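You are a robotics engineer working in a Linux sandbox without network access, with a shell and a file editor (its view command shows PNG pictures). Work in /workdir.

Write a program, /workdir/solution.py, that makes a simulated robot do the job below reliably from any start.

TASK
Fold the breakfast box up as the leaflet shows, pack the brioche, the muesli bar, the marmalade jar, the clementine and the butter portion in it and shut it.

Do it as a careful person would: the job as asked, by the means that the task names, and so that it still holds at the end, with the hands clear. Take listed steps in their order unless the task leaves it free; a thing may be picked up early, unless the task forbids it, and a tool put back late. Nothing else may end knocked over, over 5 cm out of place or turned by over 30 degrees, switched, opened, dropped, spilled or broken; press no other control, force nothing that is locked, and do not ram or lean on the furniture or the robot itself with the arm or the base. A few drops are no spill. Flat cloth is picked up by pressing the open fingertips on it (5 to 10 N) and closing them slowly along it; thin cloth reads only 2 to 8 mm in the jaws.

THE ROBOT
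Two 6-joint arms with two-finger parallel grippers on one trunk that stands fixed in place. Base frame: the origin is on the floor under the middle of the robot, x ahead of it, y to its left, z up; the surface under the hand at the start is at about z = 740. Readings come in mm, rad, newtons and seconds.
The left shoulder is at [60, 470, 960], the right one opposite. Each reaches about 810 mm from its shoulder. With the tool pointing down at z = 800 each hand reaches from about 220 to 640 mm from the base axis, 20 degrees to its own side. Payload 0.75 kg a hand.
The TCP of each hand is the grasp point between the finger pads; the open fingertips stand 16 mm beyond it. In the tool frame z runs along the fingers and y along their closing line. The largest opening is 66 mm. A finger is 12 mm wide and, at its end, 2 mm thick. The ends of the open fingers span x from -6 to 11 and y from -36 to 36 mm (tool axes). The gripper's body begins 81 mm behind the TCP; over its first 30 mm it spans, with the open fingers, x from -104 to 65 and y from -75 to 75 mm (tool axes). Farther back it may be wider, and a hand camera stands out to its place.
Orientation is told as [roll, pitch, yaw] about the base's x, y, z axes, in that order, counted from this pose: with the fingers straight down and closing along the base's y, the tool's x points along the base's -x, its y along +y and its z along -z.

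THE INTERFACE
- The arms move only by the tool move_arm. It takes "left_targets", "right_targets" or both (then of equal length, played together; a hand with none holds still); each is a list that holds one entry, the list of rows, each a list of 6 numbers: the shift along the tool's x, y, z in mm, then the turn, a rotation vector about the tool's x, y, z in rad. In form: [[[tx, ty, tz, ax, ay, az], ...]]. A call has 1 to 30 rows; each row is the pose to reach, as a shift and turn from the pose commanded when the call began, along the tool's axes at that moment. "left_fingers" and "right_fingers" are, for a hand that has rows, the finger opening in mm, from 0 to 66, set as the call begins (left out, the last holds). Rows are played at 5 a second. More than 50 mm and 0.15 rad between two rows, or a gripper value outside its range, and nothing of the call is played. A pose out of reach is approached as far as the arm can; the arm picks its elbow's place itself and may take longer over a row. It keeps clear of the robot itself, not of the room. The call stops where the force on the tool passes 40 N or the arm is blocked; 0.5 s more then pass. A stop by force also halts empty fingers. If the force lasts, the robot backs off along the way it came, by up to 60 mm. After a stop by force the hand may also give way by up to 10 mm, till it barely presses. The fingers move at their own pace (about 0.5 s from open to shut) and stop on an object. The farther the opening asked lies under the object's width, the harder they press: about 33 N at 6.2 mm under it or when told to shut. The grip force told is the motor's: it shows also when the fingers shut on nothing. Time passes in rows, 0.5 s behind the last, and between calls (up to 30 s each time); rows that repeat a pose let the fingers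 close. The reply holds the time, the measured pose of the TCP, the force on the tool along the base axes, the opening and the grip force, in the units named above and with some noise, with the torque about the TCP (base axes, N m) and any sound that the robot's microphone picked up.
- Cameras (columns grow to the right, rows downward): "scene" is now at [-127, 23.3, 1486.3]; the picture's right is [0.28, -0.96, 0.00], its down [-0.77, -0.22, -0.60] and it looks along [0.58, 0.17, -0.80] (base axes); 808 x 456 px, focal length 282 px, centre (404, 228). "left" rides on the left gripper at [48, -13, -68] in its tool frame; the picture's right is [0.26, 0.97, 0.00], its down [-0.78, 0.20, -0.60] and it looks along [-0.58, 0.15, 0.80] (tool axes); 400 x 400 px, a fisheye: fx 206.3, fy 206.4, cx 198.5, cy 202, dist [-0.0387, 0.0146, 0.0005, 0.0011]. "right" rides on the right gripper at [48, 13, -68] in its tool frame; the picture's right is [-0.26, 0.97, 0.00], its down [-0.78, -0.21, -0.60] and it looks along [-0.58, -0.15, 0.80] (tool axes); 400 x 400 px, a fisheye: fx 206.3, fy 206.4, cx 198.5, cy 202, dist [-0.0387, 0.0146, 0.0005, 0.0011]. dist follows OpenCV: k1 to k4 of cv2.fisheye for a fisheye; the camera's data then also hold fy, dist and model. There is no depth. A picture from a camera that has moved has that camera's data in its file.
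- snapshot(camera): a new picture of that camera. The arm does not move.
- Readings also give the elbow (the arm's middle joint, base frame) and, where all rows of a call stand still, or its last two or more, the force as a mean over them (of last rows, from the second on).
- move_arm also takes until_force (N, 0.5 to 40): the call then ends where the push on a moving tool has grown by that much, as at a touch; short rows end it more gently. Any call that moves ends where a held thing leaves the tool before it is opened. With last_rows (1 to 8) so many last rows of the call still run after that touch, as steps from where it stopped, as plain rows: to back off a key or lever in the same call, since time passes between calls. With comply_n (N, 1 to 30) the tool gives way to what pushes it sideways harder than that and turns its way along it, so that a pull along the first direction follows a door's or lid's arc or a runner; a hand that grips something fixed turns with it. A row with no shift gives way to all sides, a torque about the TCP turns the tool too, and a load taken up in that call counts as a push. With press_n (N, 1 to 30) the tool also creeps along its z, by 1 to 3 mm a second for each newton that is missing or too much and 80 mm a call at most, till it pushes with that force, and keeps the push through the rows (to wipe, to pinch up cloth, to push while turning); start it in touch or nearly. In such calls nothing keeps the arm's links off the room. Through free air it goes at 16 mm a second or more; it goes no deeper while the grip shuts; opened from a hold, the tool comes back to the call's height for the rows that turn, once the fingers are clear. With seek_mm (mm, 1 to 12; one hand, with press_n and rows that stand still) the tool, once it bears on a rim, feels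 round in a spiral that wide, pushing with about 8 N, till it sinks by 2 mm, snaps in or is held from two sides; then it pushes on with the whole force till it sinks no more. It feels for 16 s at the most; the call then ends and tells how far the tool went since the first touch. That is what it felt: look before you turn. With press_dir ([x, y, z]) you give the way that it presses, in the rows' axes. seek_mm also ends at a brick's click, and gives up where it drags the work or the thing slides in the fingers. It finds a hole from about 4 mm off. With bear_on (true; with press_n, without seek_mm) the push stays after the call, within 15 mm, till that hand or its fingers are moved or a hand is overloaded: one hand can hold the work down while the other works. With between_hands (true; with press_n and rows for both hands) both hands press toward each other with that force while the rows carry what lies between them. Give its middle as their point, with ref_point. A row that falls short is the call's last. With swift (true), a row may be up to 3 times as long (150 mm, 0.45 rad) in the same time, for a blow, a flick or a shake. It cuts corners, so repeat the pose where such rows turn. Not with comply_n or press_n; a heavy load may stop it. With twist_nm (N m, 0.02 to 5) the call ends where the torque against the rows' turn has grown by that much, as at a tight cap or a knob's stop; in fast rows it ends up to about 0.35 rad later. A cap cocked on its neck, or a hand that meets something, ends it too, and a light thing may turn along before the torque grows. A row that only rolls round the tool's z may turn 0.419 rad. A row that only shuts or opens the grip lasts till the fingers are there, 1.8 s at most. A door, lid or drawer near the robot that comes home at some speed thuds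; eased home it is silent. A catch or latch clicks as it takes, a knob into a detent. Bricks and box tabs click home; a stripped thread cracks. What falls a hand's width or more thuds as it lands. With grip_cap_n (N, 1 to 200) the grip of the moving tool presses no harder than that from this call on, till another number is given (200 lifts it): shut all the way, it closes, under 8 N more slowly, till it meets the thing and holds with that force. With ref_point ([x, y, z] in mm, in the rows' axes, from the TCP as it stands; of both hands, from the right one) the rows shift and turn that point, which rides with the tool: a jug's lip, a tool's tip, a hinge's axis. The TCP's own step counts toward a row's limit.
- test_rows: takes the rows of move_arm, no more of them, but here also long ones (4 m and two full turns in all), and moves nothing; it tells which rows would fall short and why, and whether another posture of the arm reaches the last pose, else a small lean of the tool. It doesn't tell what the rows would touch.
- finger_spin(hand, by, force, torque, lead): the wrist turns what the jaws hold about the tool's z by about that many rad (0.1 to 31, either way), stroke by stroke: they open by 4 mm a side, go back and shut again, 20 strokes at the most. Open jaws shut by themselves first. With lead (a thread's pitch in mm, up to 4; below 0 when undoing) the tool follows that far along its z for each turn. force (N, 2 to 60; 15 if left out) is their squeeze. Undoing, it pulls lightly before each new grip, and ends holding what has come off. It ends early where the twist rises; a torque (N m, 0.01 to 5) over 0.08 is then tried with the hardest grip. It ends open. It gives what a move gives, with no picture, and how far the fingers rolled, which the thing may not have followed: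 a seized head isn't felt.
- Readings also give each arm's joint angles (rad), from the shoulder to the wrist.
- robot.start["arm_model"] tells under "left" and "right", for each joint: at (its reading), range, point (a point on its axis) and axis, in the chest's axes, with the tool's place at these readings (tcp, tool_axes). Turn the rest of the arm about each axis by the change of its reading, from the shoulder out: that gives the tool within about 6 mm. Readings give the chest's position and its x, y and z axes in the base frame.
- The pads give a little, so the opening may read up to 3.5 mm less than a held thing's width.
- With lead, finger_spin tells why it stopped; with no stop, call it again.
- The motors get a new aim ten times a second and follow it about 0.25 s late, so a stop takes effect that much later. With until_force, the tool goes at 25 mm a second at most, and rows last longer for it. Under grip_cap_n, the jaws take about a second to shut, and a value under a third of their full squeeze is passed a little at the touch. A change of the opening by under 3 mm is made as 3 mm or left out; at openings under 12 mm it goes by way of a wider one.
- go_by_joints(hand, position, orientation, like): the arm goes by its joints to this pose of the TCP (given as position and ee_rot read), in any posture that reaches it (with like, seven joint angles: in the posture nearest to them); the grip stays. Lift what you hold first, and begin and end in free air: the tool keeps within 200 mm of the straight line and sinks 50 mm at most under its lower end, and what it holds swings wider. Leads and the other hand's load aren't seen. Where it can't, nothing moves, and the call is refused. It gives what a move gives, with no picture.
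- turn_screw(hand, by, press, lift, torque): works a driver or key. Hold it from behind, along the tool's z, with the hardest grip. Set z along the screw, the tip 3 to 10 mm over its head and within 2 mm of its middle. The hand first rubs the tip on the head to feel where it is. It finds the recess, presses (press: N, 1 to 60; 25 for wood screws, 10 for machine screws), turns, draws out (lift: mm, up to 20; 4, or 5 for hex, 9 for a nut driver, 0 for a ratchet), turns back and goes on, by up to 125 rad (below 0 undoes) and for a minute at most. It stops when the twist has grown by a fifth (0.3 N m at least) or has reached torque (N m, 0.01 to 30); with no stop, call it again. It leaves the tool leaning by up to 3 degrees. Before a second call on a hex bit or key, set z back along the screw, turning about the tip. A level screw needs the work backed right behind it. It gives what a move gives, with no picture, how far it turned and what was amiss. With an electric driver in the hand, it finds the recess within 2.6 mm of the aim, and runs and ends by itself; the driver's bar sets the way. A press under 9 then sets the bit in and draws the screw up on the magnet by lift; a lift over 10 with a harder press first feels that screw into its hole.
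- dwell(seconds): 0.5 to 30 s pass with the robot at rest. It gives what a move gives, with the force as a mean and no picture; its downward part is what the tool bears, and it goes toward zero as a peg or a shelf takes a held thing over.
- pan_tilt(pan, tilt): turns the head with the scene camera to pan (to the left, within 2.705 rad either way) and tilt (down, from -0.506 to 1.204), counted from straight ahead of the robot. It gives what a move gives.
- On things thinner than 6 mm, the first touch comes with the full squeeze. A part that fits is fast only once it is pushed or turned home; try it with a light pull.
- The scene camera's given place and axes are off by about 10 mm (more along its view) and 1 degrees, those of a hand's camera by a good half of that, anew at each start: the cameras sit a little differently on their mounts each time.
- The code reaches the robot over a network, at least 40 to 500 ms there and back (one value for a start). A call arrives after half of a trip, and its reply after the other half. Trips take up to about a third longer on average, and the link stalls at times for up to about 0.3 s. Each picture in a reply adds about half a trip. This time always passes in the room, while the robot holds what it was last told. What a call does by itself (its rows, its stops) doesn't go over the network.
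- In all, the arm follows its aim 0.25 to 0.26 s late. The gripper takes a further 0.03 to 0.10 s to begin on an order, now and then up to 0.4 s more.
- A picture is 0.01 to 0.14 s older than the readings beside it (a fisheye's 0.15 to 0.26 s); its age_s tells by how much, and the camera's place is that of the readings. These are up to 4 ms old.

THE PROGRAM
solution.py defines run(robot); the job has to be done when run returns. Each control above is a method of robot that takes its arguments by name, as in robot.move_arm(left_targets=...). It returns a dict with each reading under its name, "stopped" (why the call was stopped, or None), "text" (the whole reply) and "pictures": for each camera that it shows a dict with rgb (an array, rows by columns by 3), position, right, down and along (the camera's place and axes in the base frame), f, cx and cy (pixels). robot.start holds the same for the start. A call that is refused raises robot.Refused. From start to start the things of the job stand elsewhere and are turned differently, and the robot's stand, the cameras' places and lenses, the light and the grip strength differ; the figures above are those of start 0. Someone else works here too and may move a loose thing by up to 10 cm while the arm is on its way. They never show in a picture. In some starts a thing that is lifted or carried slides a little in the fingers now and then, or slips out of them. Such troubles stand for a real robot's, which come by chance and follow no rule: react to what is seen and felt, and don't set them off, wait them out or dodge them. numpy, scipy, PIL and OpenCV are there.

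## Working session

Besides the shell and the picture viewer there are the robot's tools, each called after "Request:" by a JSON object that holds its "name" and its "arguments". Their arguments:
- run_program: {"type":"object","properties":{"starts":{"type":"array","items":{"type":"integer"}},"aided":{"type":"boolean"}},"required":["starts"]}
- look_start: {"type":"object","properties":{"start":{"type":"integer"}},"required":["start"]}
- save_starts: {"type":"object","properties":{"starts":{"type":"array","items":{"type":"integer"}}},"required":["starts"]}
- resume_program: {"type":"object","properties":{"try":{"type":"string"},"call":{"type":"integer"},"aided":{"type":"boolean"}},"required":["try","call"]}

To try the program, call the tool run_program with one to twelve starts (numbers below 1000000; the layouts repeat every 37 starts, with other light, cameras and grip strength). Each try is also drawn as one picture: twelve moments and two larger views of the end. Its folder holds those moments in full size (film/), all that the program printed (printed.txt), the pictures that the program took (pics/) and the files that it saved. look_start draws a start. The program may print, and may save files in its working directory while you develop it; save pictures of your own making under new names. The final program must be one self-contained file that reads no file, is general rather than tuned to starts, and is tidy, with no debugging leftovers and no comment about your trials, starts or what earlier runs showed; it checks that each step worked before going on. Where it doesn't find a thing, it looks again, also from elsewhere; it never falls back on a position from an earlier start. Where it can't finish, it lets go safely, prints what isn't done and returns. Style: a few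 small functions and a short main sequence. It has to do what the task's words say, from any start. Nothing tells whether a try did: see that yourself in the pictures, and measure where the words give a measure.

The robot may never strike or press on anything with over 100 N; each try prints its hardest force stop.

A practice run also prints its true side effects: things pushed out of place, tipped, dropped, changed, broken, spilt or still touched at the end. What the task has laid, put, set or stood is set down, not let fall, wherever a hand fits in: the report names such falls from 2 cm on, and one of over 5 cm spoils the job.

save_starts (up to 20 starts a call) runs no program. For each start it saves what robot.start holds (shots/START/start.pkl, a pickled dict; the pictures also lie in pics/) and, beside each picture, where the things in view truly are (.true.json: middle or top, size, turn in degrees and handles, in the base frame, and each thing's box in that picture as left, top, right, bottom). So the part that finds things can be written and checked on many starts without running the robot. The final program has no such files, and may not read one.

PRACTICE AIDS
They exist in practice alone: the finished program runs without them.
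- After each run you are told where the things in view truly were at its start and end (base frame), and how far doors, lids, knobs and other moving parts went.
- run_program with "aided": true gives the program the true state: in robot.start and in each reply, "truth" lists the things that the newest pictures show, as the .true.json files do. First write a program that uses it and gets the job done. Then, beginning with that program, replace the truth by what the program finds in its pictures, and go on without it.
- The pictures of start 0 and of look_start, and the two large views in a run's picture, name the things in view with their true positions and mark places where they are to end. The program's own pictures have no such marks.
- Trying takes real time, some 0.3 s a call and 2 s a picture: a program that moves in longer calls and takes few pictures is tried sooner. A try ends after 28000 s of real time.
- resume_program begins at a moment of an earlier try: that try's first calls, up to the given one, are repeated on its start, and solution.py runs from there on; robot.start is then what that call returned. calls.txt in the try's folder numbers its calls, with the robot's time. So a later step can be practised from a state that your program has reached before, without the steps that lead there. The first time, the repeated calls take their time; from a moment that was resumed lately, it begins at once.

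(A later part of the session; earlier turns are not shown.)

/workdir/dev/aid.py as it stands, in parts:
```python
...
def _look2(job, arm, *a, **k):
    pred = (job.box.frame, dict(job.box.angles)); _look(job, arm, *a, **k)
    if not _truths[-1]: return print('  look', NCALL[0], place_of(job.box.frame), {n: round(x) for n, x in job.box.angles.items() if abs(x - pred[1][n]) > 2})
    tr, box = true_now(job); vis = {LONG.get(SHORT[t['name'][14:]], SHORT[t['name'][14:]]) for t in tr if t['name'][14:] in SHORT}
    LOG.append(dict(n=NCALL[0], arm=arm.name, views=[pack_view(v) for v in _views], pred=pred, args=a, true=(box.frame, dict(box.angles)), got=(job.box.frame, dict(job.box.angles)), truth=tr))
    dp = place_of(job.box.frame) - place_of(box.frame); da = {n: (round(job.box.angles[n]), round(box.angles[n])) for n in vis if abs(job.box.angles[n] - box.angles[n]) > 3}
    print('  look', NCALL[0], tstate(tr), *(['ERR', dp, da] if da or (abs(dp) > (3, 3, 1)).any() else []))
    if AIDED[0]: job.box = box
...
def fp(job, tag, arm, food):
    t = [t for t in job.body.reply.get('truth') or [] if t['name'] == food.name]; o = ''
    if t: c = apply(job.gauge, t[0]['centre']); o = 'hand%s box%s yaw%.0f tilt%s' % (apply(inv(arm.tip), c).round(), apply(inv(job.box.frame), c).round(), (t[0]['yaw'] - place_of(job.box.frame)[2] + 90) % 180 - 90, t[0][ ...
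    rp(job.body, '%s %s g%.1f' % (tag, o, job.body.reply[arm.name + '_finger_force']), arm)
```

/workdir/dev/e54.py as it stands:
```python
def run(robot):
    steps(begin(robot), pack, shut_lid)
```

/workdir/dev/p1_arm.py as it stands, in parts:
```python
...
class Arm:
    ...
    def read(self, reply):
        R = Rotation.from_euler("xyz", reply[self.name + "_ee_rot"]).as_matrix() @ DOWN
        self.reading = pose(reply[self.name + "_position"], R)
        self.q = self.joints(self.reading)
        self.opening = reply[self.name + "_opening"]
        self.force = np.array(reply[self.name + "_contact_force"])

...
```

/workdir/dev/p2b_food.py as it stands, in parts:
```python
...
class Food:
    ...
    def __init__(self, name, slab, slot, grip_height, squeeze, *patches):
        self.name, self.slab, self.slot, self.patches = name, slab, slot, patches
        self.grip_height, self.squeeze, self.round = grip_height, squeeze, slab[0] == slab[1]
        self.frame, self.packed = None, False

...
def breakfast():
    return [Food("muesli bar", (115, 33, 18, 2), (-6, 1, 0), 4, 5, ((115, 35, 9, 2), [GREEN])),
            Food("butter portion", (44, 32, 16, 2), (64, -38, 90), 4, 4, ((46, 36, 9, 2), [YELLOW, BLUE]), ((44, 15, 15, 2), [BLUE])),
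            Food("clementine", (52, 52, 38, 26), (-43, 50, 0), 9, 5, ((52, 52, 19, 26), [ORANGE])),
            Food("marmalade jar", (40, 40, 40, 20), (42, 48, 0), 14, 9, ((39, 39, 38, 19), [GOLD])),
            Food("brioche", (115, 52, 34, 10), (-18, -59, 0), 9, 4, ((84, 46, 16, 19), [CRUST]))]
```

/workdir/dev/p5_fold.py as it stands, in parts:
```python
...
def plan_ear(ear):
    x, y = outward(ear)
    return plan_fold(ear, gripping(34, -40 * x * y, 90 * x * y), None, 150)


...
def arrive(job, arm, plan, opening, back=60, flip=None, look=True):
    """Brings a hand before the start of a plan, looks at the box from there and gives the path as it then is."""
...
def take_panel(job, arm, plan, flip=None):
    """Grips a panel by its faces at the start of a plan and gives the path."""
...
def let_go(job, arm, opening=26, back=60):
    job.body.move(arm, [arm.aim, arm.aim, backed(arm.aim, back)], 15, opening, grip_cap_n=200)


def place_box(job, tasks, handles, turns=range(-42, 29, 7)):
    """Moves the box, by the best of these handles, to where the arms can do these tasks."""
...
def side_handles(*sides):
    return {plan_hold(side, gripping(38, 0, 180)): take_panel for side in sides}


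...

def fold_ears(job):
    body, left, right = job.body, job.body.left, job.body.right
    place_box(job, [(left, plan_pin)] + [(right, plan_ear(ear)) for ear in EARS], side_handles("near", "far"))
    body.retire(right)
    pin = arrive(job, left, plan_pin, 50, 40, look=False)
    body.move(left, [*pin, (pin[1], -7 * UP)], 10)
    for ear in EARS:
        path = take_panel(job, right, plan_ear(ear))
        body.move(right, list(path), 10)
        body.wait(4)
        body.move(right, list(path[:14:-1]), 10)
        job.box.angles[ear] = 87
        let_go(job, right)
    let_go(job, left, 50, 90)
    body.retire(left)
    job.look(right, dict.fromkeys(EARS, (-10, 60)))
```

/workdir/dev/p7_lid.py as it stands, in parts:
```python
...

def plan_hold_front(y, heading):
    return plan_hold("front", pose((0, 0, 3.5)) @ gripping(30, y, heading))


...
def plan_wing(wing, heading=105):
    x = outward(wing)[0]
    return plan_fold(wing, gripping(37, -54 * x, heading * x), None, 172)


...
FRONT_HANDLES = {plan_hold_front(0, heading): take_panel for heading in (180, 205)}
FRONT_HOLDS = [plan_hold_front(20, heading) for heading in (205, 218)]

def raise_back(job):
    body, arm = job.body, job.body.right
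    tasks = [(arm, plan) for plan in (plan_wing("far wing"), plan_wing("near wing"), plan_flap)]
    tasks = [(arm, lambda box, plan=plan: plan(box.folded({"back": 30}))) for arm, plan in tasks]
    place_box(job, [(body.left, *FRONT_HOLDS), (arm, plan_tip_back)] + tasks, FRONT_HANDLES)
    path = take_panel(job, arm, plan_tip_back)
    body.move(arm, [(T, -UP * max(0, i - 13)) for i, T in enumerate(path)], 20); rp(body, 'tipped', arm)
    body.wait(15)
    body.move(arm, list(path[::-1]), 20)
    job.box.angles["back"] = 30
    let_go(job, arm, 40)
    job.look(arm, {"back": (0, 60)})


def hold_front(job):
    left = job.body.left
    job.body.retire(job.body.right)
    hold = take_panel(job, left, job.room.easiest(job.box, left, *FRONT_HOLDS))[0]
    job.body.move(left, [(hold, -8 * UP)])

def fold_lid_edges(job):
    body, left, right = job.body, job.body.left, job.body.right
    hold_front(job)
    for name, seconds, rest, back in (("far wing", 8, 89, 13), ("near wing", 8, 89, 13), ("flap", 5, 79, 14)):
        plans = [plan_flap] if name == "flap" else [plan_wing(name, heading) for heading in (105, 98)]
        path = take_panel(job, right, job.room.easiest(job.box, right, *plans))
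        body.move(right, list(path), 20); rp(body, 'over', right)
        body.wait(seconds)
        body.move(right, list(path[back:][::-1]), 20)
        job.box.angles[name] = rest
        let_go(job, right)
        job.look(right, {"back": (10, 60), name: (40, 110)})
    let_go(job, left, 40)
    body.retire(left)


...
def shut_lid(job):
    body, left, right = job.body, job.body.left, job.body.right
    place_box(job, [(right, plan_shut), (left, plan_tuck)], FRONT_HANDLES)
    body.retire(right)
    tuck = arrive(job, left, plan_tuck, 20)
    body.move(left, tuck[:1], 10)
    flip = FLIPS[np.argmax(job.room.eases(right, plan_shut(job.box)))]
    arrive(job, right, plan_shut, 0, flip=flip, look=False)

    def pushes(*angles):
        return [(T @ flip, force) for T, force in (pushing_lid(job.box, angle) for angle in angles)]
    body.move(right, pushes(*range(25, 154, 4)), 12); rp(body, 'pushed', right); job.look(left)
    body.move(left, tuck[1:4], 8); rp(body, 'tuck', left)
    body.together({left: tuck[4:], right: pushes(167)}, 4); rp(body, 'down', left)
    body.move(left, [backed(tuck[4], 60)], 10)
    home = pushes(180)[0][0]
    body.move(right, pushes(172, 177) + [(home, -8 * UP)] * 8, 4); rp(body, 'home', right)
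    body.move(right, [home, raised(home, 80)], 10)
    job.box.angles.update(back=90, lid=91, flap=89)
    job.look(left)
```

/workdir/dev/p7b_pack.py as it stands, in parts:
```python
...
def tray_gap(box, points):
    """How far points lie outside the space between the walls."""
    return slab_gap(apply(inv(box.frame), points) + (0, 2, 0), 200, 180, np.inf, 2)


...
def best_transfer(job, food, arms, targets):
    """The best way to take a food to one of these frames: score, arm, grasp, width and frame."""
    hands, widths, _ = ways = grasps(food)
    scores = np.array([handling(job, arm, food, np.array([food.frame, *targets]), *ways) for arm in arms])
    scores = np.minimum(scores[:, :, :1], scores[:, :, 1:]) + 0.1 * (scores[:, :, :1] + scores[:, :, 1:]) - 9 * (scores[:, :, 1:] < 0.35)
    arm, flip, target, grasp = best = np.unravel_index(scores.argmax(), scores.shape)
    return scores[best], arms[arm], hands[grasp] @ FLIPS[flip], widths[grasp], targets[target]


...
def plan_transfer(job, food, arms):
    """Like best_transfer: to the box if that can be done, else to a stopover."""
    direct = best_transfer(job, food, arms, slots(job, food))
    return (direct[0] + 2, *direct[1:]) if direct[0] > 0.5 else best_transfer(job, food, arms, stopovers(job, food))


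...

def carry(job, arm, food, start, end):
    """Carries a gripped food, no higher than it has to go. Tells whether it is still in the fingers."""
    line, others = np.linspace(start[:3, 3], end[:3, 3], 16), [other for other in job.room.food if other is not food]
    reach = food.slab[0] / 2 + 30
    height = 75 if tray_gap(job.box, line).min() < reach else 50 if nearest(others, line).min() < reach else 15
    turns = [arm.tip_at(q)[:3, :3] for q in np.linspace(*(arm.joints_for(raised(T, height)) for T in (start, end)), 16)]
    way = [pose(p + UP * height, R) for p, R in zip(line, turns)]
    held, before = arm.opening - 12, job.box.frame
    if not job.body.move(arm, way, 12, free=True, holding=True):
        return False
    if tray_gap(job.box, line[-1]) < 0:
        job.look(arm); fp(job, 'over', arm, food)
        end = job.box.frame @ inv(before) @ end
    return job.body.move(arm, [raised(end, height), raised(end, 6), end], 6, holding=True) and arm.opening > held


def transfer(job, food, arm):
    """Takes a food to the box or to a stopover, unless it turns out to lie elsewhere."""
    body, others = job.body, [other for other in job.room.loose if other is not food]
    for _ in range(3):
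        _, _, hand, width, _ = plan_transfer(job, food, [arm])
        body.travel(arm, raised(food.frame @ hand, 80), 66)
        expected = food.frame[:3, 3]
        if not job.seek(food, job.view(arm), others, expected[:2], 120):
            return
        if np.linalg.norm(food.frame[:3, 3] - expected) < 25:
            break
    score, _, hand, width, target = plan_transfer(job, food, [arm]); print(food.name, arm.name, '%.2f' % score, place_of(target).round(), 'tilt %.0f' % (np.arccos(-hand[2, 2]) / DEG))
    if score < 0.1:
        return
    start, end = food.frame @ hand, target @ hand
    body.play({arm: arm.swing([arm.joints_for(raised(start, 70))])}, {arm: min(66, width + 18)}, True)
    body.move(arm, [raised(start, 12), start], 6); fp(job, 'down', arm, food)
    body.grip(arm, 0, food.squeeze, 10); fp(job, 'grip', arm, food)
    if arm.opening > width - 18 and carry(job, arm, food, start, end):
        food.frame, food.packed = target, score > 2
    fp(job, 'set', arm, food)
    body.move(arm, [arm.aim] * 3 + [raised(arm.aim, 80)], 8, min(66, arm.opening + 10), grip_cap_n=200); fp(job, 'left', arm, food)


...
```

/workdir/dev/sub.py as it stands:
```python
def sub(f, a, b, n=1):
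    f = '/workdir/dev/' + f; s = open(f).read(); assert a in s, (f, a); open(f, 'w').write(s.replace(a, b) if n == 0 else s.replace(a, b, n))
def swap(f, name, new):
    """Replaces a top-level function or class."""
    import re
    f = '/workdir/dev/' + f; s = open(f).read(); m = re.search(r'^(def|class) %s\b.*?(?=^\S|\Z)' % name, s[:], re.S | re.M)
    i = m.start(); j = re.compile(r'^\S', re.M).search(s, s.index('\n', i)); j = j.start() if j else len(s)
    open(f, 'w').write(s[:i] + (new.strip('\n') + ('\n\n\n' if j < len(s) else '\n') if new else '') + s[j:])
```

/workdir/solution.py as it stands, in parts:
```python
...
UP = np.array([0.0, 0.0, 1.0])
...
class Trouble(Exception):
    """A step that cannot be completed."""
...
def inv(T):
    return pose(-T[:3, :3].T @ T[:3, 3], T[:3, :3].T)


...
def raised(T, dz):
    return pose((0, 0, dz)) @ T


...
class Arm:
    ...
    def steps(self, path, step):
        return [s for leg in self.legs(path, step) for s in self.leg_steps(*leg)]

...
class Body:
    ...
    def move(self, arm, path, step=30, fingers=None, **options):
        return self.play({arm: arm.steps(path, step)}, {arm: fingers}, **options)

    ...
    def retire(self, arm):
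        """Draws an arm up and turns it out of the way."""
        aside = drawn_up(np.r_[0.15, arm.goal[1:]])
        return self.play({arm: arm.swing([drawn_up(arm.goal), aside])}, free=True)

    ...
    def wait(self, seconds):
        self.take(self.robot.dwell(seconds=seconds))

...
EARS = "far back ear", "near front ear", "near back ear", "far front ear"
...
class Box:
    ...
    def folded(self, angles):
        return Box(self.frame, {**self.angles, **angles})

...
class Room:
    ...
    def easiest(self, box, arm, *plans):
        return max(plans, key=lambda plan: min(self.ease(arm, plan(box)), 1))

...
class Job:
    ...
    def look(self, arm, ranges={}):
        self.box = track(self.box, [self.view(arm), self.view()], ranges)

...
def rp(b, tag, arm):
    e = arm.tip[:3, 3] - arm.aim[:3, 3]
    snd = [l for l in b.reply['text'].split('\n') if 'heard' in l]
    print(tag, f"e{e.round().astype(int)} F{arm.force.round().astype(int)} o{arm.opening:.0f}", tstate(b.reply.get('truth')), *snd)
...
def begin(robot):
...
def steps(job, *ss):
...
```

```bash
cd /workdir && ./last 1 150
```

```text
06:21:20
runs/102_start7
== pack 373 t=891
frame [ 395. -140.    7.] foot 1.2 [1.1, 3.3] 0s
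  look 378 box[425, -112, 741] -2 t0 top=86 inner=93 front=90 nearFE=90 farFE=90 near=90 far=90 nearBE=86 farBE=86  ERR [-0.3 -0.7  0.1] {'top': (90, 
  look 385 box[392, -140, 741] 7 t0  ERR [ 0.5 -0.   0.1] {'top': (90, 85), 'inner': (90, 95)}
frame [ 395. -142.    7.] foot 1.2 [1.2, 3.3] 0s
  food 392 clem H 0.39 [0.1 2.  0. ]
clementine right 3.06 [346. -98.   7.] tilt 18
down hand[  1.  -1. -11.] box[-65. 184.  19.] yaw-11 tilt1 g0.0 e[ 1 -2 -1] F[1 0 2] o66 box[392, -140, 741] 7 t0 
grip hand[  1.   1. -15.] box[-66. 183.  19.] yaw-11 tilt0 g4.2 e[-1 -2 -5] F[-4 -6  2] o47 box[392, -140, 741] 7 t0 
  look 399 box[392, -140, 741] 7 t0 back=29  ERR [-0.2  0.5  0.2] {'top': (90, 85), 'inner': (90, 95)}
over hand[  2.  -0. -15.] box[-41.  48. 100.] yaw-5 tilt0 g3.9 e[ 1 -1 -3] F[ 6  6 -4] o47 box[392, -140, 741] 7 t0 
set hand[  2.   0. -16.] box[-43.  48.  26.] yaw-5 tilt0 g4.6 e[ 0 -2 -2] F[-1 -2  3] o47 box[392, -140, 741] 7 t0 
left hand[-24.  -1.  64.] box[-43.  48.  22.] yaw-5 tilt1 g0.0 e[ 0 -1 -2] F[ 0  0 -5] o58 box[392, -140, 741] 7 t0 
  food 407 butt H 0.62 [ 0.2  1.4 -4.7]
butter portion right 2.64 [ 463. -173.  -83.] tilt 23
down hand[-3. -4.  0.] box[-52. 304.   8.] yaw-76 tilt0 g0.2 e[ 1 -1  1] F[ -5 -14   6] o50 box[392, -140, 741] 7 t0 
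grip hand[-4. -0. -0.] box[-48. 306.   8.] yaw-82 tilt0 g3.4 e[2 2 0] F[-2 -8  3] o33 box[392, -140, 741] 7 t0 
  look 415 box[392, -140, 741] 7 t0 farW=89  ERR [-0.1 -0.8  0.1] {'top': (90, 85), 'inner': (90, 95)}
over hand[-3. -1. -0.] box[ 66. -38.  85.] yaw88 tilt4 g2.3 e[ 0  0 -1] F[ 7  5 -4] o32 box[392, -140, 741] 7 t0 
set hand[-4. -1. -1.] box[ 65. -40.  12.] yaw87 tilt4 g2.6 e[0 0 1] F[1 0 3] o32 box[392, -140, 741] 7 t0 
left hand[-29. -18.  73.] box[ 66. -40.  11.] yaw87 tilt0 g0.0 e[-1  0 -1] F[ 0  1 -4] o42 box[392, -140, 741] 7 t0 
  food 424 mues H 0.49 [-0.1  3.4  0.3]
muesli bar left 1.20 [300.  60.  90.] tilt 0
down hand[ 2. -1. -7.] box[162. 316.   9.] yaw59 tilt0 g0.1 e[ 0 -1 -2] F[ 2 -2  3] o51 box[392, -140, 741] 7 t0 flap=79 nearW=88 
grip hand[ 1. -0. -9.] box[160. 317.   9.] yaw59 tilt0 g3.4 e[-2 -1 -4] F[-7  4  4] o33 box[392, -140, 741] 7 t0 
set hand[ 2.  0. -9.] box[-71. 212.  10.] yaw84 tilt1 g3.7 e[ 0  1 -2] F[ 0 -1  2] o33 box[392, -140, 741] 7 t0 
left hand[ 1.  0. 72.] box[-71. 213.   9.] yaw84 tilt0 g0.0 e[ 0  1 -3] F[ 0  0 -4] o43 box[392, -140, 741] 7 t0 
  food 437 mues H 0.58 [-1.2 -2.   1.3]
muesli bar right 3.02 [ 389. -142.    7.] tilt 12
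down hand[ 2.  3. -5.] box[-71. 213.   9.] yaw84 tilt0 g0.1 e[-1 -1 -1] F[-2 -3  2] o51 box[392, -140, 741] 7 t0 
grip hand[ 2.  1. -6.] box[-72. 213.   9.] yaw84 tilt0 g3.9 e[-1 -1 -1] F[1 1 2] o33 box[392, -140, 741] 7 t0 
  look 445 box[392, -140, 741] 7 t0  ERR [0.2 0.7 0.1] {'top': (90, 85), 'inner': (90, 95)}
over hand[ 3. -0. -6.] box[-10.  -2.  89.] yaw-1 tilt1 g3.9 e[ 0 -1  0] F[ 3  4 -2] o33 box[392, -140, 741] 7 t0 
set hand[ 3. -0. -7.] box[-9.  0. 15.] yaw-1 tilt1 g3.4 e[0 0 0] F[2 1 3] o33 box[392, -140, 741] 7 t0 
left hand[-14.   0.  72.] box[-9.  0. 12.] yaw-1 tilt0 g0.0 e[ 0 -1 -2] F[ 0 -1 -4] o43 box[392, -140, 741] 7 t0 
  food 453 brio H 0.50 [ 1.4  0.9 -0.1]
brioche left 1.20 [300.  60.  90.] tilt 0
down hand[  1.  -0. -10.] box[ 40. 374.  17.] yaw55 tilt0 g0.1 e[-1  0 -2] F[ 0 -1  2] o66 box[392, -140, 741] 7 t0 
grip hand[  1.   0. -12.] box[ 39. 375.  17.] yaw55 tilt0 g4.9 e[-3  0 -4] F[ 0 -1  1] o50 box[392, -140, 741] 7 t0 
set hand[  1.  -0. -12.] box[-70. 212.  20.] yaw84 tilt1 g5.0 e[ 1  0 -1] F[1 1 2] o50 box[392, -140, 741] 7 t0 
left hand[ 1. -2. 69.] box[-69. 213.  17.] yaw81 tilt0 g0.1 e[ 0  1 -3] F[ 0 -1 -4] o60 box[392, -140, 741] 7 t0 
  food 466 brio H 0.39 [ 2.1 -1.  -0.2]
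brioche left 1.20 [300.  60.  90.] tilt 0
down hand[-1.  3. -9.] box[-69. 213.  17.] yaw81 tilt0 g0.0 e[ 1  0 -1] F[ 1 -1  3] o66 box[392, -140, 741] 7 t0 
grip hand[ -1.  -1. -10.] box[-65. 212.  17.] yaw81 tilt0 g3.4 e[ 1  0 -2] F[ 1 -3  2] o51 box[392, -140, 741] 7 t0 
set hand[ -1.  -0. -10.] box[-70. 214.  17.] yaw84 tilt0 g3.5 e[ 0  1 -2] F[ 1 -2  2] o51 box[392, -140, 741] 7 t0 
left hand[-2. -0. 70.] box[-70. 214.  17.] yaw84 tilt0 g0.0 e[ 0  0 -2] F[ 0  0 -5] o61 box[392, -140, 741] 7 t0 
  food 478 brio H 0.46 [ 1.1 -0.6 -0.2]
brioche left 1.20 [300.  60. -90.] tilt 0
down hand[-0.  0. -8.] box[-70. 214.  17.] yaw84 tilt0 g0.2 e[-1  0  0] F[ 2 -1  4] o66 box[392, -140, 741] 7 t0 
grip hand[ -0.  -1. -10.] box[-69. 215.  17.] yaw84 tilt0 g3.7 e[-2  1 -2] F[-1  2  2] o51 box[392, -140, 741] 7 t0 
set hand[ -1.  -1. -10.] box[-70. 215.  17.] yaw83 tilt0 g3.7 e[-1  1 -2] F[1 1 4] o51 box[392, -140, 741] 7 t0 
left hand[-2. -0. 69.] box[-70. 215.  17.] yaw83 tilt0 g0.1 e[-1  1 -3] F[ 0  0 -4] o62 box[392, -140, 741] 7 t0 
  food 490 brio H 0.46 [ 0.7 -1.1  0.8]
brioche left 1.20 [300.  60. -90.] tilt 0
down hand[  1.  -1. -11.] box[-70. 215.  17.] yaw83 tilt0 g0.1 e[-1  2 -3] F[-1  1  2] o66 box[392, -140, 741] 7 t0 
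grip hand[  1.  -1. -11.] box[-70. 215.  17.] yaw83 tilt0 g3.6 e[-1  2 -3] F[0 2 3] o51 box[392, -140, 741] 7 t0 
set hand[  1.   0. -11.] box[-69. 211.  21.] yaw83 tilt1 g4.4 e[2 0 1] F[ 1 -1  2] o51 box[392, -140, 741] 7 t0 
left hand[ 4. -2. 70.] box[-68. 208.  17.] yaw84 tilt0 g0.1 e[ 1  0 -2] F[ 0  1 -4] o61 box[392, -140, 741] 7 t0 
  food 503 brio H 0.45 [-0.8 -1.8  0.5]
brioche left 1.20 [300.  60.  90.] tilt 0
down hand[  3.   2. -10.] box[-68. 208.  17.] yaw84 tilt0 g0.0 e[-1 -2 -2] F[ 0 -2  2] o66 box[392, -140, 741] 7 t0 
grip hand[ -0.   0. -13.] box[-71. 208.  17.] yaw85 tilt0 g3.9 e[-2  1 -5] F[0 1 1] o50 box[392, -140, 741] 7 t0 
set hand[ -0.   0. -13.] box[-71. 214.  20.] yaw84 tilt1 g3.9 e[ 0  1 -2] F[ 1 -1  2] o50 box[392, -140, 741] 7 t0 
left hand[-2.  1. 71.] box[-70. 215.  17.] yaw87 tilt0 g0.0 e[ 1  0 -1] F[ 1  0 -4] o60 box[392, -140, 741] 7 t0 
  food 516 brio H 0.49 [ 0.7 -0.1 -0.2]
brioche left 1.20 [300.  60. -90.] tilt 0
down hand[ 0. -0. -9.] box[-71. 215.  17.] yaw87 tilt0 g0.0 e[-1  0 -1] F[ 1 -2  3] o66 box[392, -140, 741] 7 t0 
grip hand[  2.  -1. -11.] box[-71. 215.  17.] yaw87 tilt0 g3.8 e[-1  2 -3] F[ 0 -1  2] o51 box[392, -140, 741] 7 t0 
set hand[  2.  -0. -11.] box[-71. 211.  18.] yaw84 tilt0 g4.1 e[ 0  0 -2] F[-2  2  3] o51 box[392, -140, 741] 7 t0 
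left hand[ 2. -1. 70.] box[-70. 211.  17.] yaw83 tilt0 g0.1 e[ 0  0 -2] F[ 0  0 -4] o61 box[392, -140, 741] 7 t0 
  food 528 brio H 0.49 [ 0.7 -0.4 -1.4]
brioche left 1.20 [300.  60. -90.] tilt 0
down hand[27. 87. -9.] box[ 19. 223.  17.] yaw83 tilt0 g0.2 e[-1 -1 -1] F[ 0 -1  3] o66 box[392, -140, 741] 7 t0 
grip hand[ 26.  87. -11.] box[ 19. 223.  17.] yaw83 tilt0 g0.1 e[-1  0 -3] F[0 0 1] o0 box[392, -140, 741] 7 t0 
set hand[ 26.  87. -11.] box[ 19. 223.  17.] yaw83 tilt0 g0.1 e[-1  0 -3] F[0 0 1] o0 box[392, -140, 741] 7 t0 
left hand[26. 87. 70.] box[ 19. 223.  17.] yaw83 tilt0 g0.0 e[-1  0 -2] F[ 0  1 -5] o10 box[392, -140, 741] 7 t0 
  food 539 brio H 0.47 [ 0.2 -0.2 -0.7]
brioche left 1.20 [300.  60.  90.] tilt 0
down hand[  0.  -2. -10.] box[ 19. 223.  17.] yaw83 tilt0 g0.0 e[-2  1 -2] F[-1  1  2] o66 box[392, -140, 741] 7 t0 
grip hand[  1.  -1. -13.] box[ 17. 223.  17.] yaw83 tilt0 g4.0 e[-3  1 -5] F[-4  5  1] o50 box[392, -140, 741] 7 t0 
set hand[  1.  -1. -13.] box[-71. 213.  20.] yaw84 tilt0 g3.8 e[-1  2 -2] F[0 1 3] o50 box[392, -140, 741] 7 t0 
left hand[ 0. -0. 70.] box[-71. 213.  17.] yaw84 tilt0 g0.1 e[ 0  0 -2] F[ 0  0 -4] o60 box[392, -140, 741] 7 t0 
  food 551 brio H 0.45 [ 0.2 -0.  -1. ]
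brioche left 1.20 [300.  60.  90.] tilt 0
down hand[  0.   0. -10.] box[-71. 213.  17.] yaw84 tilt0 g0.0 e[ 0  0 -2] F[ 1 -1  2] o66 box[392, -140, 741] 7 t0 
grip hand[  1.  -1. -11.] box[-70. 213.  17.] yaw83 tilt0 g3.9 e[ 0  2 -3] F[ 2 -2  3] o51 box[392, -140, 741] 7 t0 
set hand[  0.   0. -11.] box[-71. 214.  18.] yaw84 tilt0 g3.8 e[ 0  2 -2] F[-2  3  2] o51 box[392, -140, 741] 7 t0 
left hand[-1.  0. 71.] box[-71. 214.  17.] yaw84 tilt0 g0.0 e[ 0  0 -1] F[ 0  0 -4] o60 box[392, -140, 741] 7 t0 
  food 563 brio H 0.47 [ 0.2 -0.6 -3.2]
brioche left 1.20 [300.  60.  90.] tilt 0
down hand[-1. -0. -9.] box[-71. 214.  17.] yaw84 tilt0 g0.1 e[-1  0 -1] F[ 0 -2  2] o66 box[392, -140, 741] 7 t0 
grip hand[  0.  -1. -10.] box[-71. 214.  17.] yaw84 tilt0 g5.7 e[-1  1 -2] F[ 1 -1  3] o51 box[392, -140, 741] 7 t0 
set hand[ -0.  -0. -11.] box[-69. 211.  20.] yaw87 tilt1 g5.5 e[ 1 -2  0] F[ 1 -1  2] o51 box[392, -140, 741] 7 t0 
left hand[ 3. -3. 70.] box[-68. 209.  17.] yaw86 tilt0 g0.0 e[ 0  0 -2] F[-1  0 -4] o61 box[392, -140, 741] 7 t0 
  food 575 brio H 0.47 [0.1 0.1 0.8]
brioche left 1.20 [300.  60.  90.] tilt 0
down hand[  0.  -0. -11.] box[-68. 209.  17.] yaw86 tilt0 g0.1 e[ 0  0 -3] F[0 0 1] o66 box[392, -140, 741] 7 t0 
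grip hand[  0.   0. -12.] box[-68. 209.  17.] yaw86 tilt0 g4.3 e[ 0  0 -4] F[ 2 -3  3] o50 box[392, -140, 741] 7 t0 
set hand[ -0.  -0. -12.] box[-70. 214.  19.] yaw83 tilt1 g3.4 e[ 0  1 -2] F[ 1 -1  1] o50 box[392, -140, 741] 7 t0 
left hand[-0. -1. 70.] box[-70. 214.  17.] yaw81 tilt0 g0.0 e[ 0  1 -2] F[ 0  0 -5] o60 box[392, -140, 741] 7 t0 
  food 587 brio H 0.46 [-0.3 -1.  -0.2]
brioche left 1.20 [300.  60.  90.] tilt 0
down hand[ -1.  -1. -10.] box[-70. 214.  17.] yaw81 tilt0 g0.0 e[-1  0 -2] F[ 1 -2  2] o66 box[392, -140, 741] 7 t0 
grip hand[ -0.  -1. -11.] box[-71. 214.  17.] yaw81 tilt0 g3.0 e[-1  1 -3] F[ 3 -3  2] o51 box[392, -140, 741] 7 t0 
set hand[  0.   0. -11.] box[-71. 213.  18.] yaw84 tilt0 g3.6 e[ 0  1 -2] F[ 1 -2  2] o51 box[392, -140, 741] 7 t0 
left hand[ 1.  0. 71.] box[-71. 213.  17.] yaw84 tilt0 g0.0 e[ 0  1 -1] F[ 0 -1 -4] o61 box[392, -140, 741] 7 t0 
  food 599 brio H 0.47 [ 1.2  0.4 -1.7]
brioche left 1.20 [300.  60.  90.] tilt 0
down hand[ 0.  1. -8.] box[-71. 213.  17.] yaw84 tilt0 g0.0 e[-1  0  0] F[ 0 -1  3] o66 box[392, -140, 741] 7 t0 
grip hand[  1.  -1. -10.] box[-70. 213.  17.] yaw84 tilt0 g5.7 e[-1  1 -2] F[ 0 -2  2] o51 box[392, -140, 741] 7 t0 
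set hand[  1.  -0. -10.] box[-71. 211.  19.] yaw85 tilt0 g4.4 e[ 0 -1  0] F[1 0 2] o51 box[392, -140, 741] 7 t0 
left hand[ 4. -2. 70.] box[-70. 210.  17.] yaw86 tilt0 g0.1 e[-1  1 -2] F[ 0  0 -5] o61 box[392, -140, 741] 7 t0 
  food 611 brio H 0.44 [0.2 0.1 0.8]
brioche left 1.20 [300.  60. -90.] tilt 0
down hand[  1.  -1. -11.] box[-70. 210.  17.] yaw86 tilt0 g0.0 e[-2  1 -3] F[-1  0  2] o66 box[392, -140, 741] 7 t0 
grip hand[  1.  -0. -11.] box[-71. 210.  17.] yaw87 tilt0 g3.0 e[-2  1 -3] F[0 1 3] o51 box[392, -140, 741] 7 t0 
set hand[  1.  -0. -11.] box[-71. 211.  18.] yaw83 tilt0 g3.4 e[ 0 -1 -2] F[ 0 -1  2] o51 box[392, -140, 741] 7 t0 
left hand[ 2.  1. 70.] box[-71. 211.  17.] yaw83 tilt0 g0.2 e[ 1  0 -2] F[ 0  0 -4] o61 box[392, -140, 741] 7 t0 
  food 623 brio H 0.48 [ 0.2 -1.4  2.3]
brioche left 1.20 [300.  60.  90.] tilt 0
down hand[ -1.  -1. -10.] box[-71. 211.  17.] yaw83 tilt0 g0.1 e[-1  0 -2] F[0 0 2] o66 box[392, -140, 741] 7 t0 
grip hand[ -1.  -0. -11.] box[-71. 211.  17.] yaw83 tilt0 g4.1 e[-1  0 -3] F[ 2 -4  3] o51 box[392, -140, 741] 7 t0 
set hand[ -2.  -0. -11.] box[-69. 215.  19.] yaw81 tilt1 g4.2 e[ 1  1 -1] F[ 1 -1  3] o51 box[392, -140, 741] 7 t0 
left hand[-1. -1. 70.] box[-69. 215.  17.] yaw79 tilt0 g0.0 e[ 0  1 -2] F[ 0 -1 -4] o61 box[392, -140, 741] 7 t0 
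  food 635 brio H 0.46 [ 0.2 -1.1 -1.1]
brioche left 1.20 [300.  60.  90.] tilt 0
down hand[-1. -1. -9.] box[-69. 215.  17.] yaw79 tilt0 g0.0 e[-1  0 -1] F[ 1 -1  2] o66 box[392, -140, 741] 7 t0 
grip hand[  1.   0. -12.] box[-71. 215.  17.] yaw79 tilt0 g4.3 e[-2  2 -4] F[-1  1  1] o51 box[392, -140, 741] 7 t0 
set hand[  1.  -0. -12.] box[-69. 211.  21.] yaw85 tilt1 g4.0 e[ 1 -1  0] F[ 1 -1  3] o51 box[392, -140, 741] 7 t0 
left hand[ 4. -3. 70.] box[-68. 209.  17.] yaw83 tilt0 g0.1 e[ 0  1 -2] F[ 0 -1 -5] o60 box[392, -140, 741] 7 t0 
  food 647 brio H 0.47 [ 0.1 -0.9  0.8]
brioche left 1.20 [300.  60. -90.] tilt 0
down hand[ -0.   1. -10.] box[-68. 209.  17.] yaw83 tilt0 g0.1 e[-1  1 -2] F[ 1 -2  3] o66 box[392, -140, 741] 7 t0 
grip hand[  0.   0. -11.] box[-68. 209.  17.] yaw83 tilt0 g4.2 e[ 0  1 -3] F[ 1 -2  3] o51 box[392, -140, 741] 7 t0 
set hand[ -0.  -1. -11.] box[-70. 216.  17.] yaw83 tilt0 g4.1 e[-1  3 -3] F[-1  2  3] o51 box[392, -140, 741] 7 t0 
left hand[-3. -0. 70.] box[-70. 216.  17.] yaw83 tilt0 g0.1 e[ 0  0 -2] F[ 0  0 -4] o61 box[392, -140, 741] 7 t0 
  food 660 brio H 0.48 [ 0.7 -0.6 -0.7]
brioche left 1.20 [300.  60. -90.] tilt 0
down hand[-0.  0. -9.] box[-70. 216.  17.] yaw83 tilt0 g0.0 e[ 0  0 -1] F[ 0 -2  2] o66 box[392, -140, 741] 7 t0 
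grip hand[  1.  -1. -11.] box[-69. 216.  17.] yaw83 tilt0 g2.7 e[-1  2 -3] F[1 0 2] o51 box[392, -140, 741] 7 t0 
set hand[  1.  -0. -11.] box[-70. 212.  19.] yaw85 tilt0 g3.2 e[ 0  0 -1] F[0 0 3] o51 box[392, -140, 741] 7 t0 
left hand[ 1. -1. 70.] box[-71. 212.  17.] yaw84 tilt0 g0.1 e[-1  0 -2] F[ 0 -1 -5] o61 box[392, -140, 741] 7 t0 
  food 673 brio H 0.45 [-0.3 -3.4  0.5]
brioche left 1.20 [300.  60.  90.] tilt 0
down hand[ 3.  3. -9.] box[-71. 212.  17.] yaw84 tilt0 g0.0 e[-2  0 -1] F[ 2 -2  1] o66 box[392, -140, 741] 7 t0 
grip hand[  1.   1. -11.] box[-73. 211.  17.] yaw85 tilt0 g4.2 e[-2  1 -3] F[-1  0  2] o51 box[392, -140, 741] 7 t0 
set hand[  2.  -1. -11.] box[-71. 212.  18.] yaw84 tilt1 g3.8 e[-1  1 -2] F[0 0 1] o51 box[392, -140, 741] 7 t0 
left hand[ 1. -1. 71.] box[-71. 212.  17.] yaw84 tilt0 g0.0 e[-1  0 -1] F[ 1  0 -4] o61 box[392, -140, 741] 7 t0 
  food 686 brio H 0.48 [ 0.7 -1.  -1. ]
brioche left 1.20 [300.  60.  90.] tilt 0
down hand[  0.   0. -10.] box[-71. 212.  17.] yaw84 tilt0 g0.0 e[-1  1 -2] F[ 0 -1  3] o66 box[392, -140, 741] 7 t0 
grip hand[  2.   0. -12.] box[-72. 212.  17.] yaw84 tilt0 g4.1 e[-2  3 -4] F[-3  3  1] o50 box[392, -140, 741] 7 t0 
set hand[  2.  -1. -12.] box[-70. 211.  20.] yaw85 tilt1 g4.5 e[ 0  0 -1] F[ 0 -2  2] o50 box[392, -140, 741] 7 t0 
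left hand[ 4. -1. 70.] box[-70. 209.  17.] yaw86 tilt0 g0.0 e[ 0  1 -2] F[ 0  1 -5] o60 box[392, -140, 741] 7 t0 
Traceback (most recent call last):
  File "solution.py", line 1640, in steps
    for step in ss: mark(job, step.__name__); step(job)
                                              ~~~~^^^^^
  File "solution.py", line 1425, in pack
    raise Trouble("not packed: " + ", ".join(food.name for food in job.room.loose))
<run_path>.Trouble: not packed: marmalade jar, brioche
```

```bash
cd /workdir && python - <<'EOF'
exec(open('dev/sub.py').read())
sub('p7b_pack.py', "(0, 2, 0), 200, 180,", "(0, 12, 0), 200, 200,")
sub('p7b_pack.py', "the space between the walls.", "the space between the walls, with the back wall still leaning out.")
sub('p7b_pack.py', " - 9 * (scores[:, :, 1:] < 0.35)", "")
sub('p7b_pack.py', "direct[0] > 0.5", "direct[0] > (0.1 if food.fetched else 0.55)")
sub('p7b_pack.py', "food.frame, food.packed = target, score > 2", "food.frame, food.fetched, food.packed = target, True, score > 2")
sub('p2b_food.py', "self.frame, self.packed = None, False", "self.frame, self.fetched, self.packed = None, False, False")
sub('p7b_pack.py', "; fp(job, 'down', arm, food)", "")
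sub('p7b_pack.py', "; fp(job, 'over', arm, food)", "")
sub('p7b_pack.py', "; fp(job, 'left', arm, food)", "")
sub('aid.py', "for n in vis if abs", "for n in vis if n not in ('top', 'inner') and abs")
EOF
./res 101_start7:end dev/e54.py
```

```text
resume 101_start7 call 373
```

Request:
{"name": "resume_program", "arguments": {"try": "101_start7", "call": 373, "aided": true}}

```text
start 7: the program ran to its end; ended at 1283 s after 154 calls; force stops 0; side effects: none; picture: runs/103_start7/film.png
truly, at the start (base frame, mm): breakfast box middle [435.0, -220.0, 741.0], turned -166.0 degrees; brioche middle [386.0, 236.0, 757.0], turned -118.0 degrees; breakfast box inside top [435.0, -221.0, 743.0], turned -166.0 degrees; muesli bar middle [514.0, 193.0, 749.0], turned 66.0 degrees; marmalade jar middle [598.0, 91.0, 760.0], turned 16.0 degrees; clementine middle [305.0, 34.0, 759.0], turned -4.0 degrees; butter portion middle [303.0, 155.0, 748.0], turned -69.0 degrees; breakfast box front wall middle [404.0, -98.0, 741.0], turned to -0.0 degrees (shut 90.0, open 0.0); breakfast box wall top middle [396.0, -66.0, 741.0], turned to -0.0 degrees (shut 90.0, open 0.0); breakfast box right front ear middle [278.0, -132.0, 741.0], turned to -0.0 degrees (shut 90.0, open 0.0); breakfast box right side middle [308.0, -251.0, 741.0], turned to 0.0 degrees (shut 90.0, open 0.0); breakfast box inner wall middle [388.0, -35.0, 741.0], turned to -0.0 degrees (shut 90.0, open 0.0); breakfast box left front ear middle [531.0, -69.0, 741.0], turned to -0.0 degrees (shut 90.0, open 0.0); breakfast box left side middle [561.0, -188.0, 741.0], turned to 0.0 degrees (shut 90.0, open 0.0); breakfast box back wall middle [465.0, -342.0, 741.0], turned to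 -0.0 degrees (shut 90.0, open 0.0); breakfast box right back ear middle [338.0, -370.0, 741.0], turned to 0.0 degrees (shut 90.0, open 0.0)
truly, at the end (base frame, mm): breakfast box wall top middle [383.0, -56.0, 800.0], turned to 84.6 degrees (shut 90.0, open 0.0); breakfast box front wall middle [382.0, -53.0, 771.0], turned to 89.5 degrees (shut 90.0, open 0.0); breakfast box inner wall middle [383.0, -60.0, 772.0], turned to 94.6 degrees (shut 90.0, open 0.0); breakfast box lid flap middle [384.0, -64.0, 773.0], turned to 87.0 degrees (shut 90.0, open 0.0); breakfast box lid middle [395.0, -156.0, 798.0], turned to 92.9 degrees (shut 90.0, open 0.0); breakfast box left lid wing middle [491.0, -141.0, 775.0], turned to 88.4 degrees (shut 90.0, open 0.0); breakfast box left side middle [495.0, -137.0, 771.0], turned to 89.6 degrees (shut 90.0, open 0.0); breakfast box right lid wing middle [297.0, -164.0, 775.0], turned to 88.3 degrees (shut 90.0, open 0.0); breakfast box right side middle [293.0, -161.0, 771.0], turned to 89.7 degrees (shut 90.0, open 0.0); breakfast box back wall middle [406.0, -246.0, 771.0], turned to 87.8 degrees (shut 90.0, open 0.0); leaflet middle [816.0, -262.0, 873.0], turned -92.0 degrees
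truly, parts that move: breakfast box front wall turns from 90 (shut) to 0 (open) degrees: -0 at the start, -0 to 89.7 on the way, 89.5 at the end; breakfast box wall top turns from 90 (shut) to 0 (open) degrees: -0 at the start, -0 to 86.1 on the way, 84.6 at the end; breakfast box right front ear turns from 90 (shut) to 0 (open) degrees: -0 at the start, -0 to 89.6 on the way, 89.6 at the end; breakfast box right side turns from 90 (shut) to 0 (open) degrees: 0 at the start, 0 to 89.7 on the way, 89.7 at the end; breakfast box inner wall turns from 90 (shut) to 0 (open) degrees: -0 at the start, -0 to 94.6 on the way, 94.6 at the end; breakfast box left front ear turns from 90 (shut) to 0 (open) degrees: -0 at the start, -0 to 89.6 on the way, 89.6 at the end; breakfast box left side turns from 90 (shut) to 0 (open) degrees: 0 at the start, 0 to 89.6 on the way, 89.6 at the end; breakfast box back wall turns from 90 (shut) to 0 (open) degrees: -0 at the start, -0 to 87.8 on the way, 87.8 at the end
```

```bash
cd /workdir && ./last 1 150 | tail -42
```

```text
  food 407 butt H 0.60 [ 0.2  1.4 -3.2]
butter portion right 2.64 [ 463. -173.  -83.] tilt 23
grip hand[-4. -1. -0.] box[-49. 305.   8.] yaw-81 tilt1 g4.8 e[3 1 0] F[2 6 2] o32 box[393, -140, 741] 7 t0 
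  look 415 box[393, -140, 741] 7 t0 farFE=90 farW=89 
set hand[-3. -0. -1.] box[ 63. -40.  12.] yaw89 tilt2 g3.5 e[-2 -1  0] F[1 1 2] o32 box[393, -140, 741] 7 t0 
  food 424 mues H 0.50 [-0.6  3.4  0.3]
muesli bar left 1.20 [300.  60.  90.] tilt 0
grip hand[ 1. -0. -9.] box[159. 317.   9.] yaw60 tilt0 g3.5 e[-1 -1 -4] F[-4  2  2] o33 box[393, -140, 741] 7 t0 flap=79 
set hand[ 2. -0. -8.] box[-72. 211.  10.] yaw84 tilt1 g3.5 e[ 0  1 -2] F[0 0 2] o33 box[393, -140, 741] 7 t0 
  food 437 mues H 0.58 [-1.2 -1.   1.8]
muesli bar right 3.02 [ 389. -142.    7.] tilt 12
grip hand[ 2.  1. -6.] box[-73. 211.   9.] yaw86 tilt0 g6.8 e[ 0 -1 -1] F[1 0 6] o33 box[393, -140, 741] 7 t0 
  look 445 box[393, -140, 741] 7 t0 
set hand[ 3.  0. -7.] box[-9.  1. 15.] yaw-0 tilt1 g6.6 e[0 0 0] F[1 1 3] o33 box[393, -140, 741] 7 t0 
  food 453 brio H 0.50 [ 0.4 -1.  -0.8]
brioche left 1.20 [300.  60.  90.] tilt 0
grip hand[ -2.  -0. -12.] box[ 39. 374.  17.] yaw54 tilt0 g3.7 e[-2 -1 -4] F[ 3 -2  2] o51 box[393, -140, 741] 7 t0 
set hand[ -1.  -0. -11.] box[-69. 212.  20.] yaw84 tilt0 g3.3 e[ 1 -1  0] F[ 1 -1  2] o51 box[393, -140, 741] 7 t0 
  food 466 brio H 0.42 [ 0.6 -3.9 -0.2]
brioche right 2.96 [ 384. -203.    7.] tilt 0
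grip hand[  6.   0. -15.] box[-67. 212.  17.] yaw85 tilt0 g6.5 e[ 1 -3 -7] F[1 2 0] o49 box[393, -140, 741] 7 t0 
  look 474 box[393, -140, 741] 7 t0 
set hand[  7.  -1. -16.] box[-25. -60.  27.] yaw1 tilt1 g6.6 e[-1  0 -1] F[1 0 3] o49 box[393, -140, 741] 7 t0 nearFE=90 
  food 482 marm H 0.74 [-2.5  3.   0. ]
marmalade jar left 1.01 [320.  40. -60.] tilt 24
grip hand[  6.  -0. -10.] box[230. 204.  20.] yaw10 tilt0 g8.0 e[-1  0 -6] F[-8  5  2] o39 box[393, -140, 741] 7 t0 
set hand[  5.  -0. -10.] box[-57. 188.  23.] yaw-49 tilt0 g7.9 e[-1  2 -3] F[-2  0  2] o39 box[393, -140, 741] 7 t0 
  food 495 marm H 0.96 [-0.3 -0.5  0. ]
marmalade jar right 3.13 [431. -90.   7.] tilt 0
grip hand[  2.   0. -10.] box[-56. 188.  20.] yaw-50 tilt0 g7.5 e[ 1 -1 -4] F[-1 -2  2] o39 box[393, -140, 741] 7 t0 
  look 502 box[393, -140, 741] 7 t0 
set hand[  2.   0. -11.] box[42. 50. 28.] yaw-43 tilt1 g6.9 e[1 0 0] F[1 2 2] o39 box[393, -140, 741] 7 t0 
== shut_lid 505 t=1229
frame [ 394. -142.    6.] foot 1.2 [2.0, 2.5, 3.3] 0s
  look 511 box[393, -140, 741] 7 t0 
pushed e[-1  2 -4] F[-6 -7  1] o0 box[393, -139, 741] 7 t0 lid=65 
  look 519 box[393, -139, 741] 7 t0  ERR [ 0.3 -0.4 -0.3] {'lid': (0, 65)}
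tuck e[ 4  4 -2] F[-5  7  2] o20 box[393, -145, 741] 7 t0 flap=93 lid=72 
down e[ 0 -1 -2] F[1 0 2] o20 box[394, -149, 741] 7 t0 lid=83 
home e[-1 -1 -4] F[ 1  3 13] o0 box[394, -149, 741] 7 t0 lid=93 flap=87 
  look 527 box[394, -149, 741] 7 t0 back=88 farBE=90 
== end 527 t=1282
```

View /workdir/runs/103_start7/film.png

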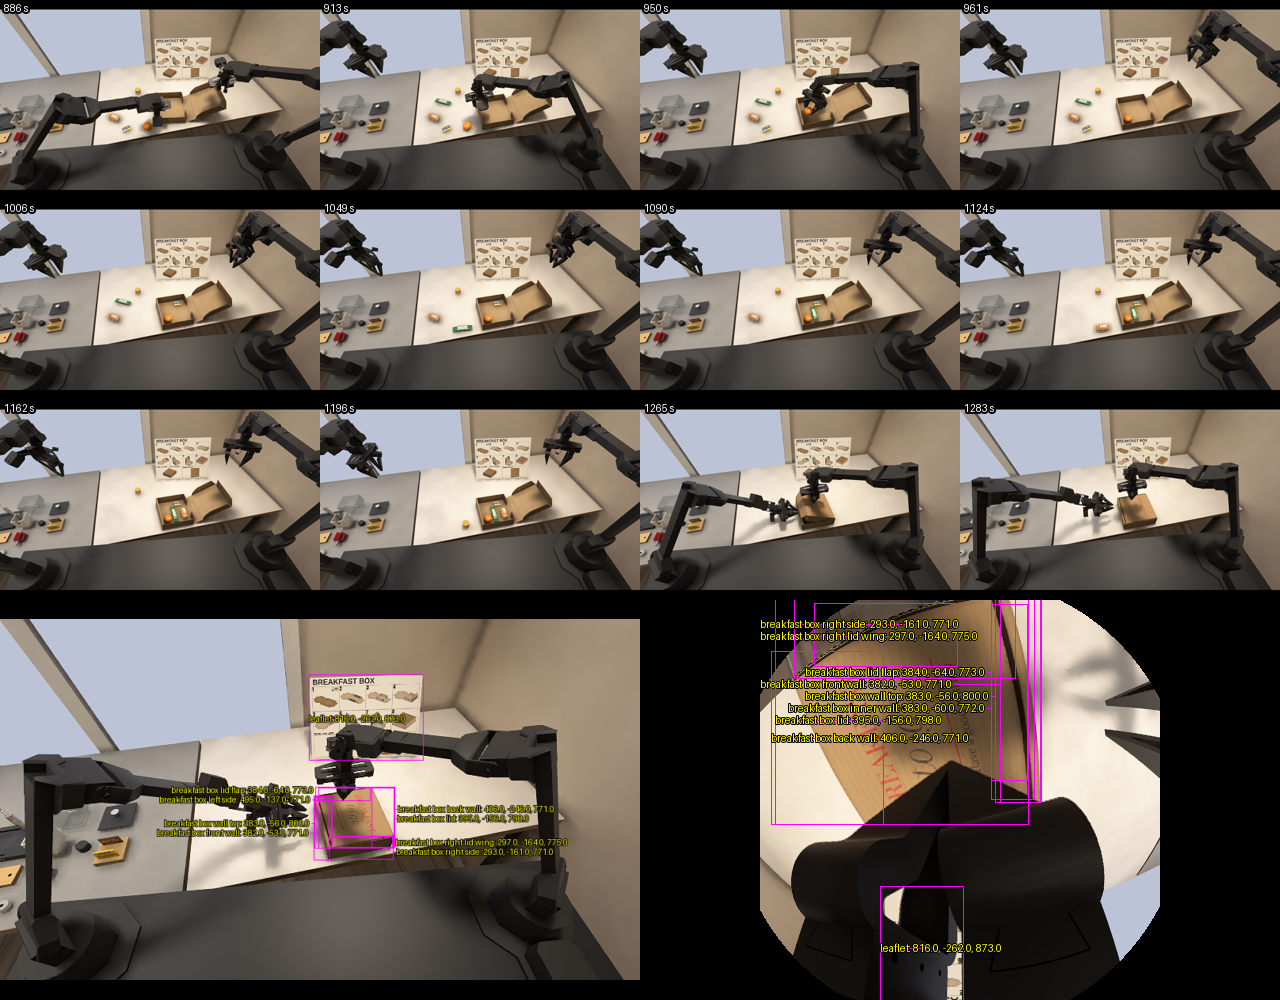

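```bash
cd /workdir && python - <<'EOF'
exec(open('dev/sub.py').read())
sub('p2b_food.py', "(-18, -59, 0), 9, 4,", "(-18, -59, 0), 11, 3,")
sub('p2b_food.py', "(-43, 50, 0), 9, 5,", "(-43, 50, 0), 11, 4,")
sub('p2b_food.py', "(-6, 1, 0), 4, 5,", "(-6, 1, 0), 6, 4,")
sub('p2b_food.py', "(64, -38, 90), 4, 4,", "(64, -38, 90), 6, 3,")
sub('p7b_pack.py', "carry(job, arm, food, start, end):\n        food", "carry(job, arm, food, start, raised(end @ inv(start) @ arm.tip, 1.5)):\n        food")
swap('p5_fold.py', 'fold_ears', '''
def crease_panel(job, name, plans, seconds, rest):
    """Overbends a panel and holds it, so that it springs back to about this angle."""
    body, arm = job.body, job.body.right
    for _ in range(3):
        path = take_panel(job, arm, job.room.easiest(job.box, arm, *plans))
        body.move(arm, list(path), 12); rp(body, 'over', arm)
        body.wait(seconds)
        body.move(arm, list(path[round(14 * (1 - max(0, job.box.angles[name]) / rest)):][::-1]), 12)
        job.box.angles[name] = rest
        let_go(job, arm)
        job.look(arm, {name: (-12, 110)})
        if job.box.angles[name] > rest - 8:
            return
    raise Trouble(f"the {name} doesn't stay folded")


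def fold_ears(job):
    body, left, right = job.body, job.body.left, job.body.right
    place_box(job, [(left, plan_pin)] + [(right, plan_ear(ear)) for ear in EARS], side_handles("near", "far"))
    body.retire(right)
    pin = arrive(job, left, plan_pin, 50, 40, look=False)
    body.move(left, [*pin, (pin[1], -7 * UP)], 10)
    for ear in EARS:
        crease_panel(job, ear, [plan_ear(ear)], 4, 87)
    let_go(job, left, 50, 90)
    body.retire(left)
''')
swap('p7_lid.py', 'fold_lid_edges', '''
def fold_lid_edges(job):
    body, left = job.body, job.body.left
    body.retire(body.right)
    hold = take_panel(job, left, job.room.easiest(job.box, left, *FRONT_HOLDS))[0]
    body.move(left, [(hold, -8 * UP)])
    for wing in ("far wing", "near wing"):
        crease_panel(job, wing, [plan_wing(wing, heading) for heading in (105, 98)], 8, 89)
    crease_panel(job, "flap", [plan_flap], 5, 79)
    let_go(job, left, 40)
    body.retire(left)
''')
swap('p7_lid.py', 'hold_front', '')
swap('p7_lid.py', 'raise_back', '''
def raise_back(job):
    body, arm = job.body, job.body.right
    tasks = [(arm, lambda box, plan=plan: plan(box.folded({"back": 30})))
             for plan in (plan_wing("far wing"), plan_wing("near wing"), plan_flap)]
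    for _ in range(3):
        place_box(job, [(body.left, *FRONT_HOLDS), (arm, plan_tip_back)] + tasks, FRONT_HANDLES)
        if job.box.angles["back"] > 20:
            return
        path = take_panel(job, arm, plan_tip_back)
        body.move(arm, [(T, -UP * max(0, i - 13)) for i, T in enumerate(path)], 20); rp(body, 'tipped', arm)
        body.wait(15)
        body.move(arm, list(path[::-1]), 20)
        job.box.angles["back"] = 30
        let_go(job, arm, 40)
        job.look(arm, {"back": (0, 60)})
    raise Trouble("the back wall doesn't come up")
''')
sub('p7_lid.py', "; job.look(left)\n", "\n")
sub('p7_lid.py', '''    job.box.angles.update(back=90, lid=91, flap=89)
    job.look(left)''', '''    job.box.angles.update(back=88, lid=92, flap=87)
    body.retire(right)
    job.look(left, {"lid": (20, 96)})
    body.retire(left)''')
EOF
cat > dev/e55.py <<'EOF'
def run(robot):
    steps(begin(robot), raise_sides, fold_ears, fold_front, raise_back, fold_lid_edges, pack, shut_lid)
EOF
cat > brief <<'EOF'
#!/bin/sh
cd /workdir; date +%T; for d in $(ls -d runs/${1}_*); do echo "#### $d $(grep '^==' $d/log.txt | awk '{printf "%s:%s ", substr($2,1,9), $(NF-1)}')"; grep -E 'ERR|!!|Error|Trouble|^home' $d/log.txt | sed -E 's/box\[.* ERR/ERR/' | cut -c1-${2:-130} | head -${3:-12}; done
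EOF
chmod +x brief; ./mk dev/e55.py; python -c "exec(open('solution.py').read())"
```

```text
(no output)
```

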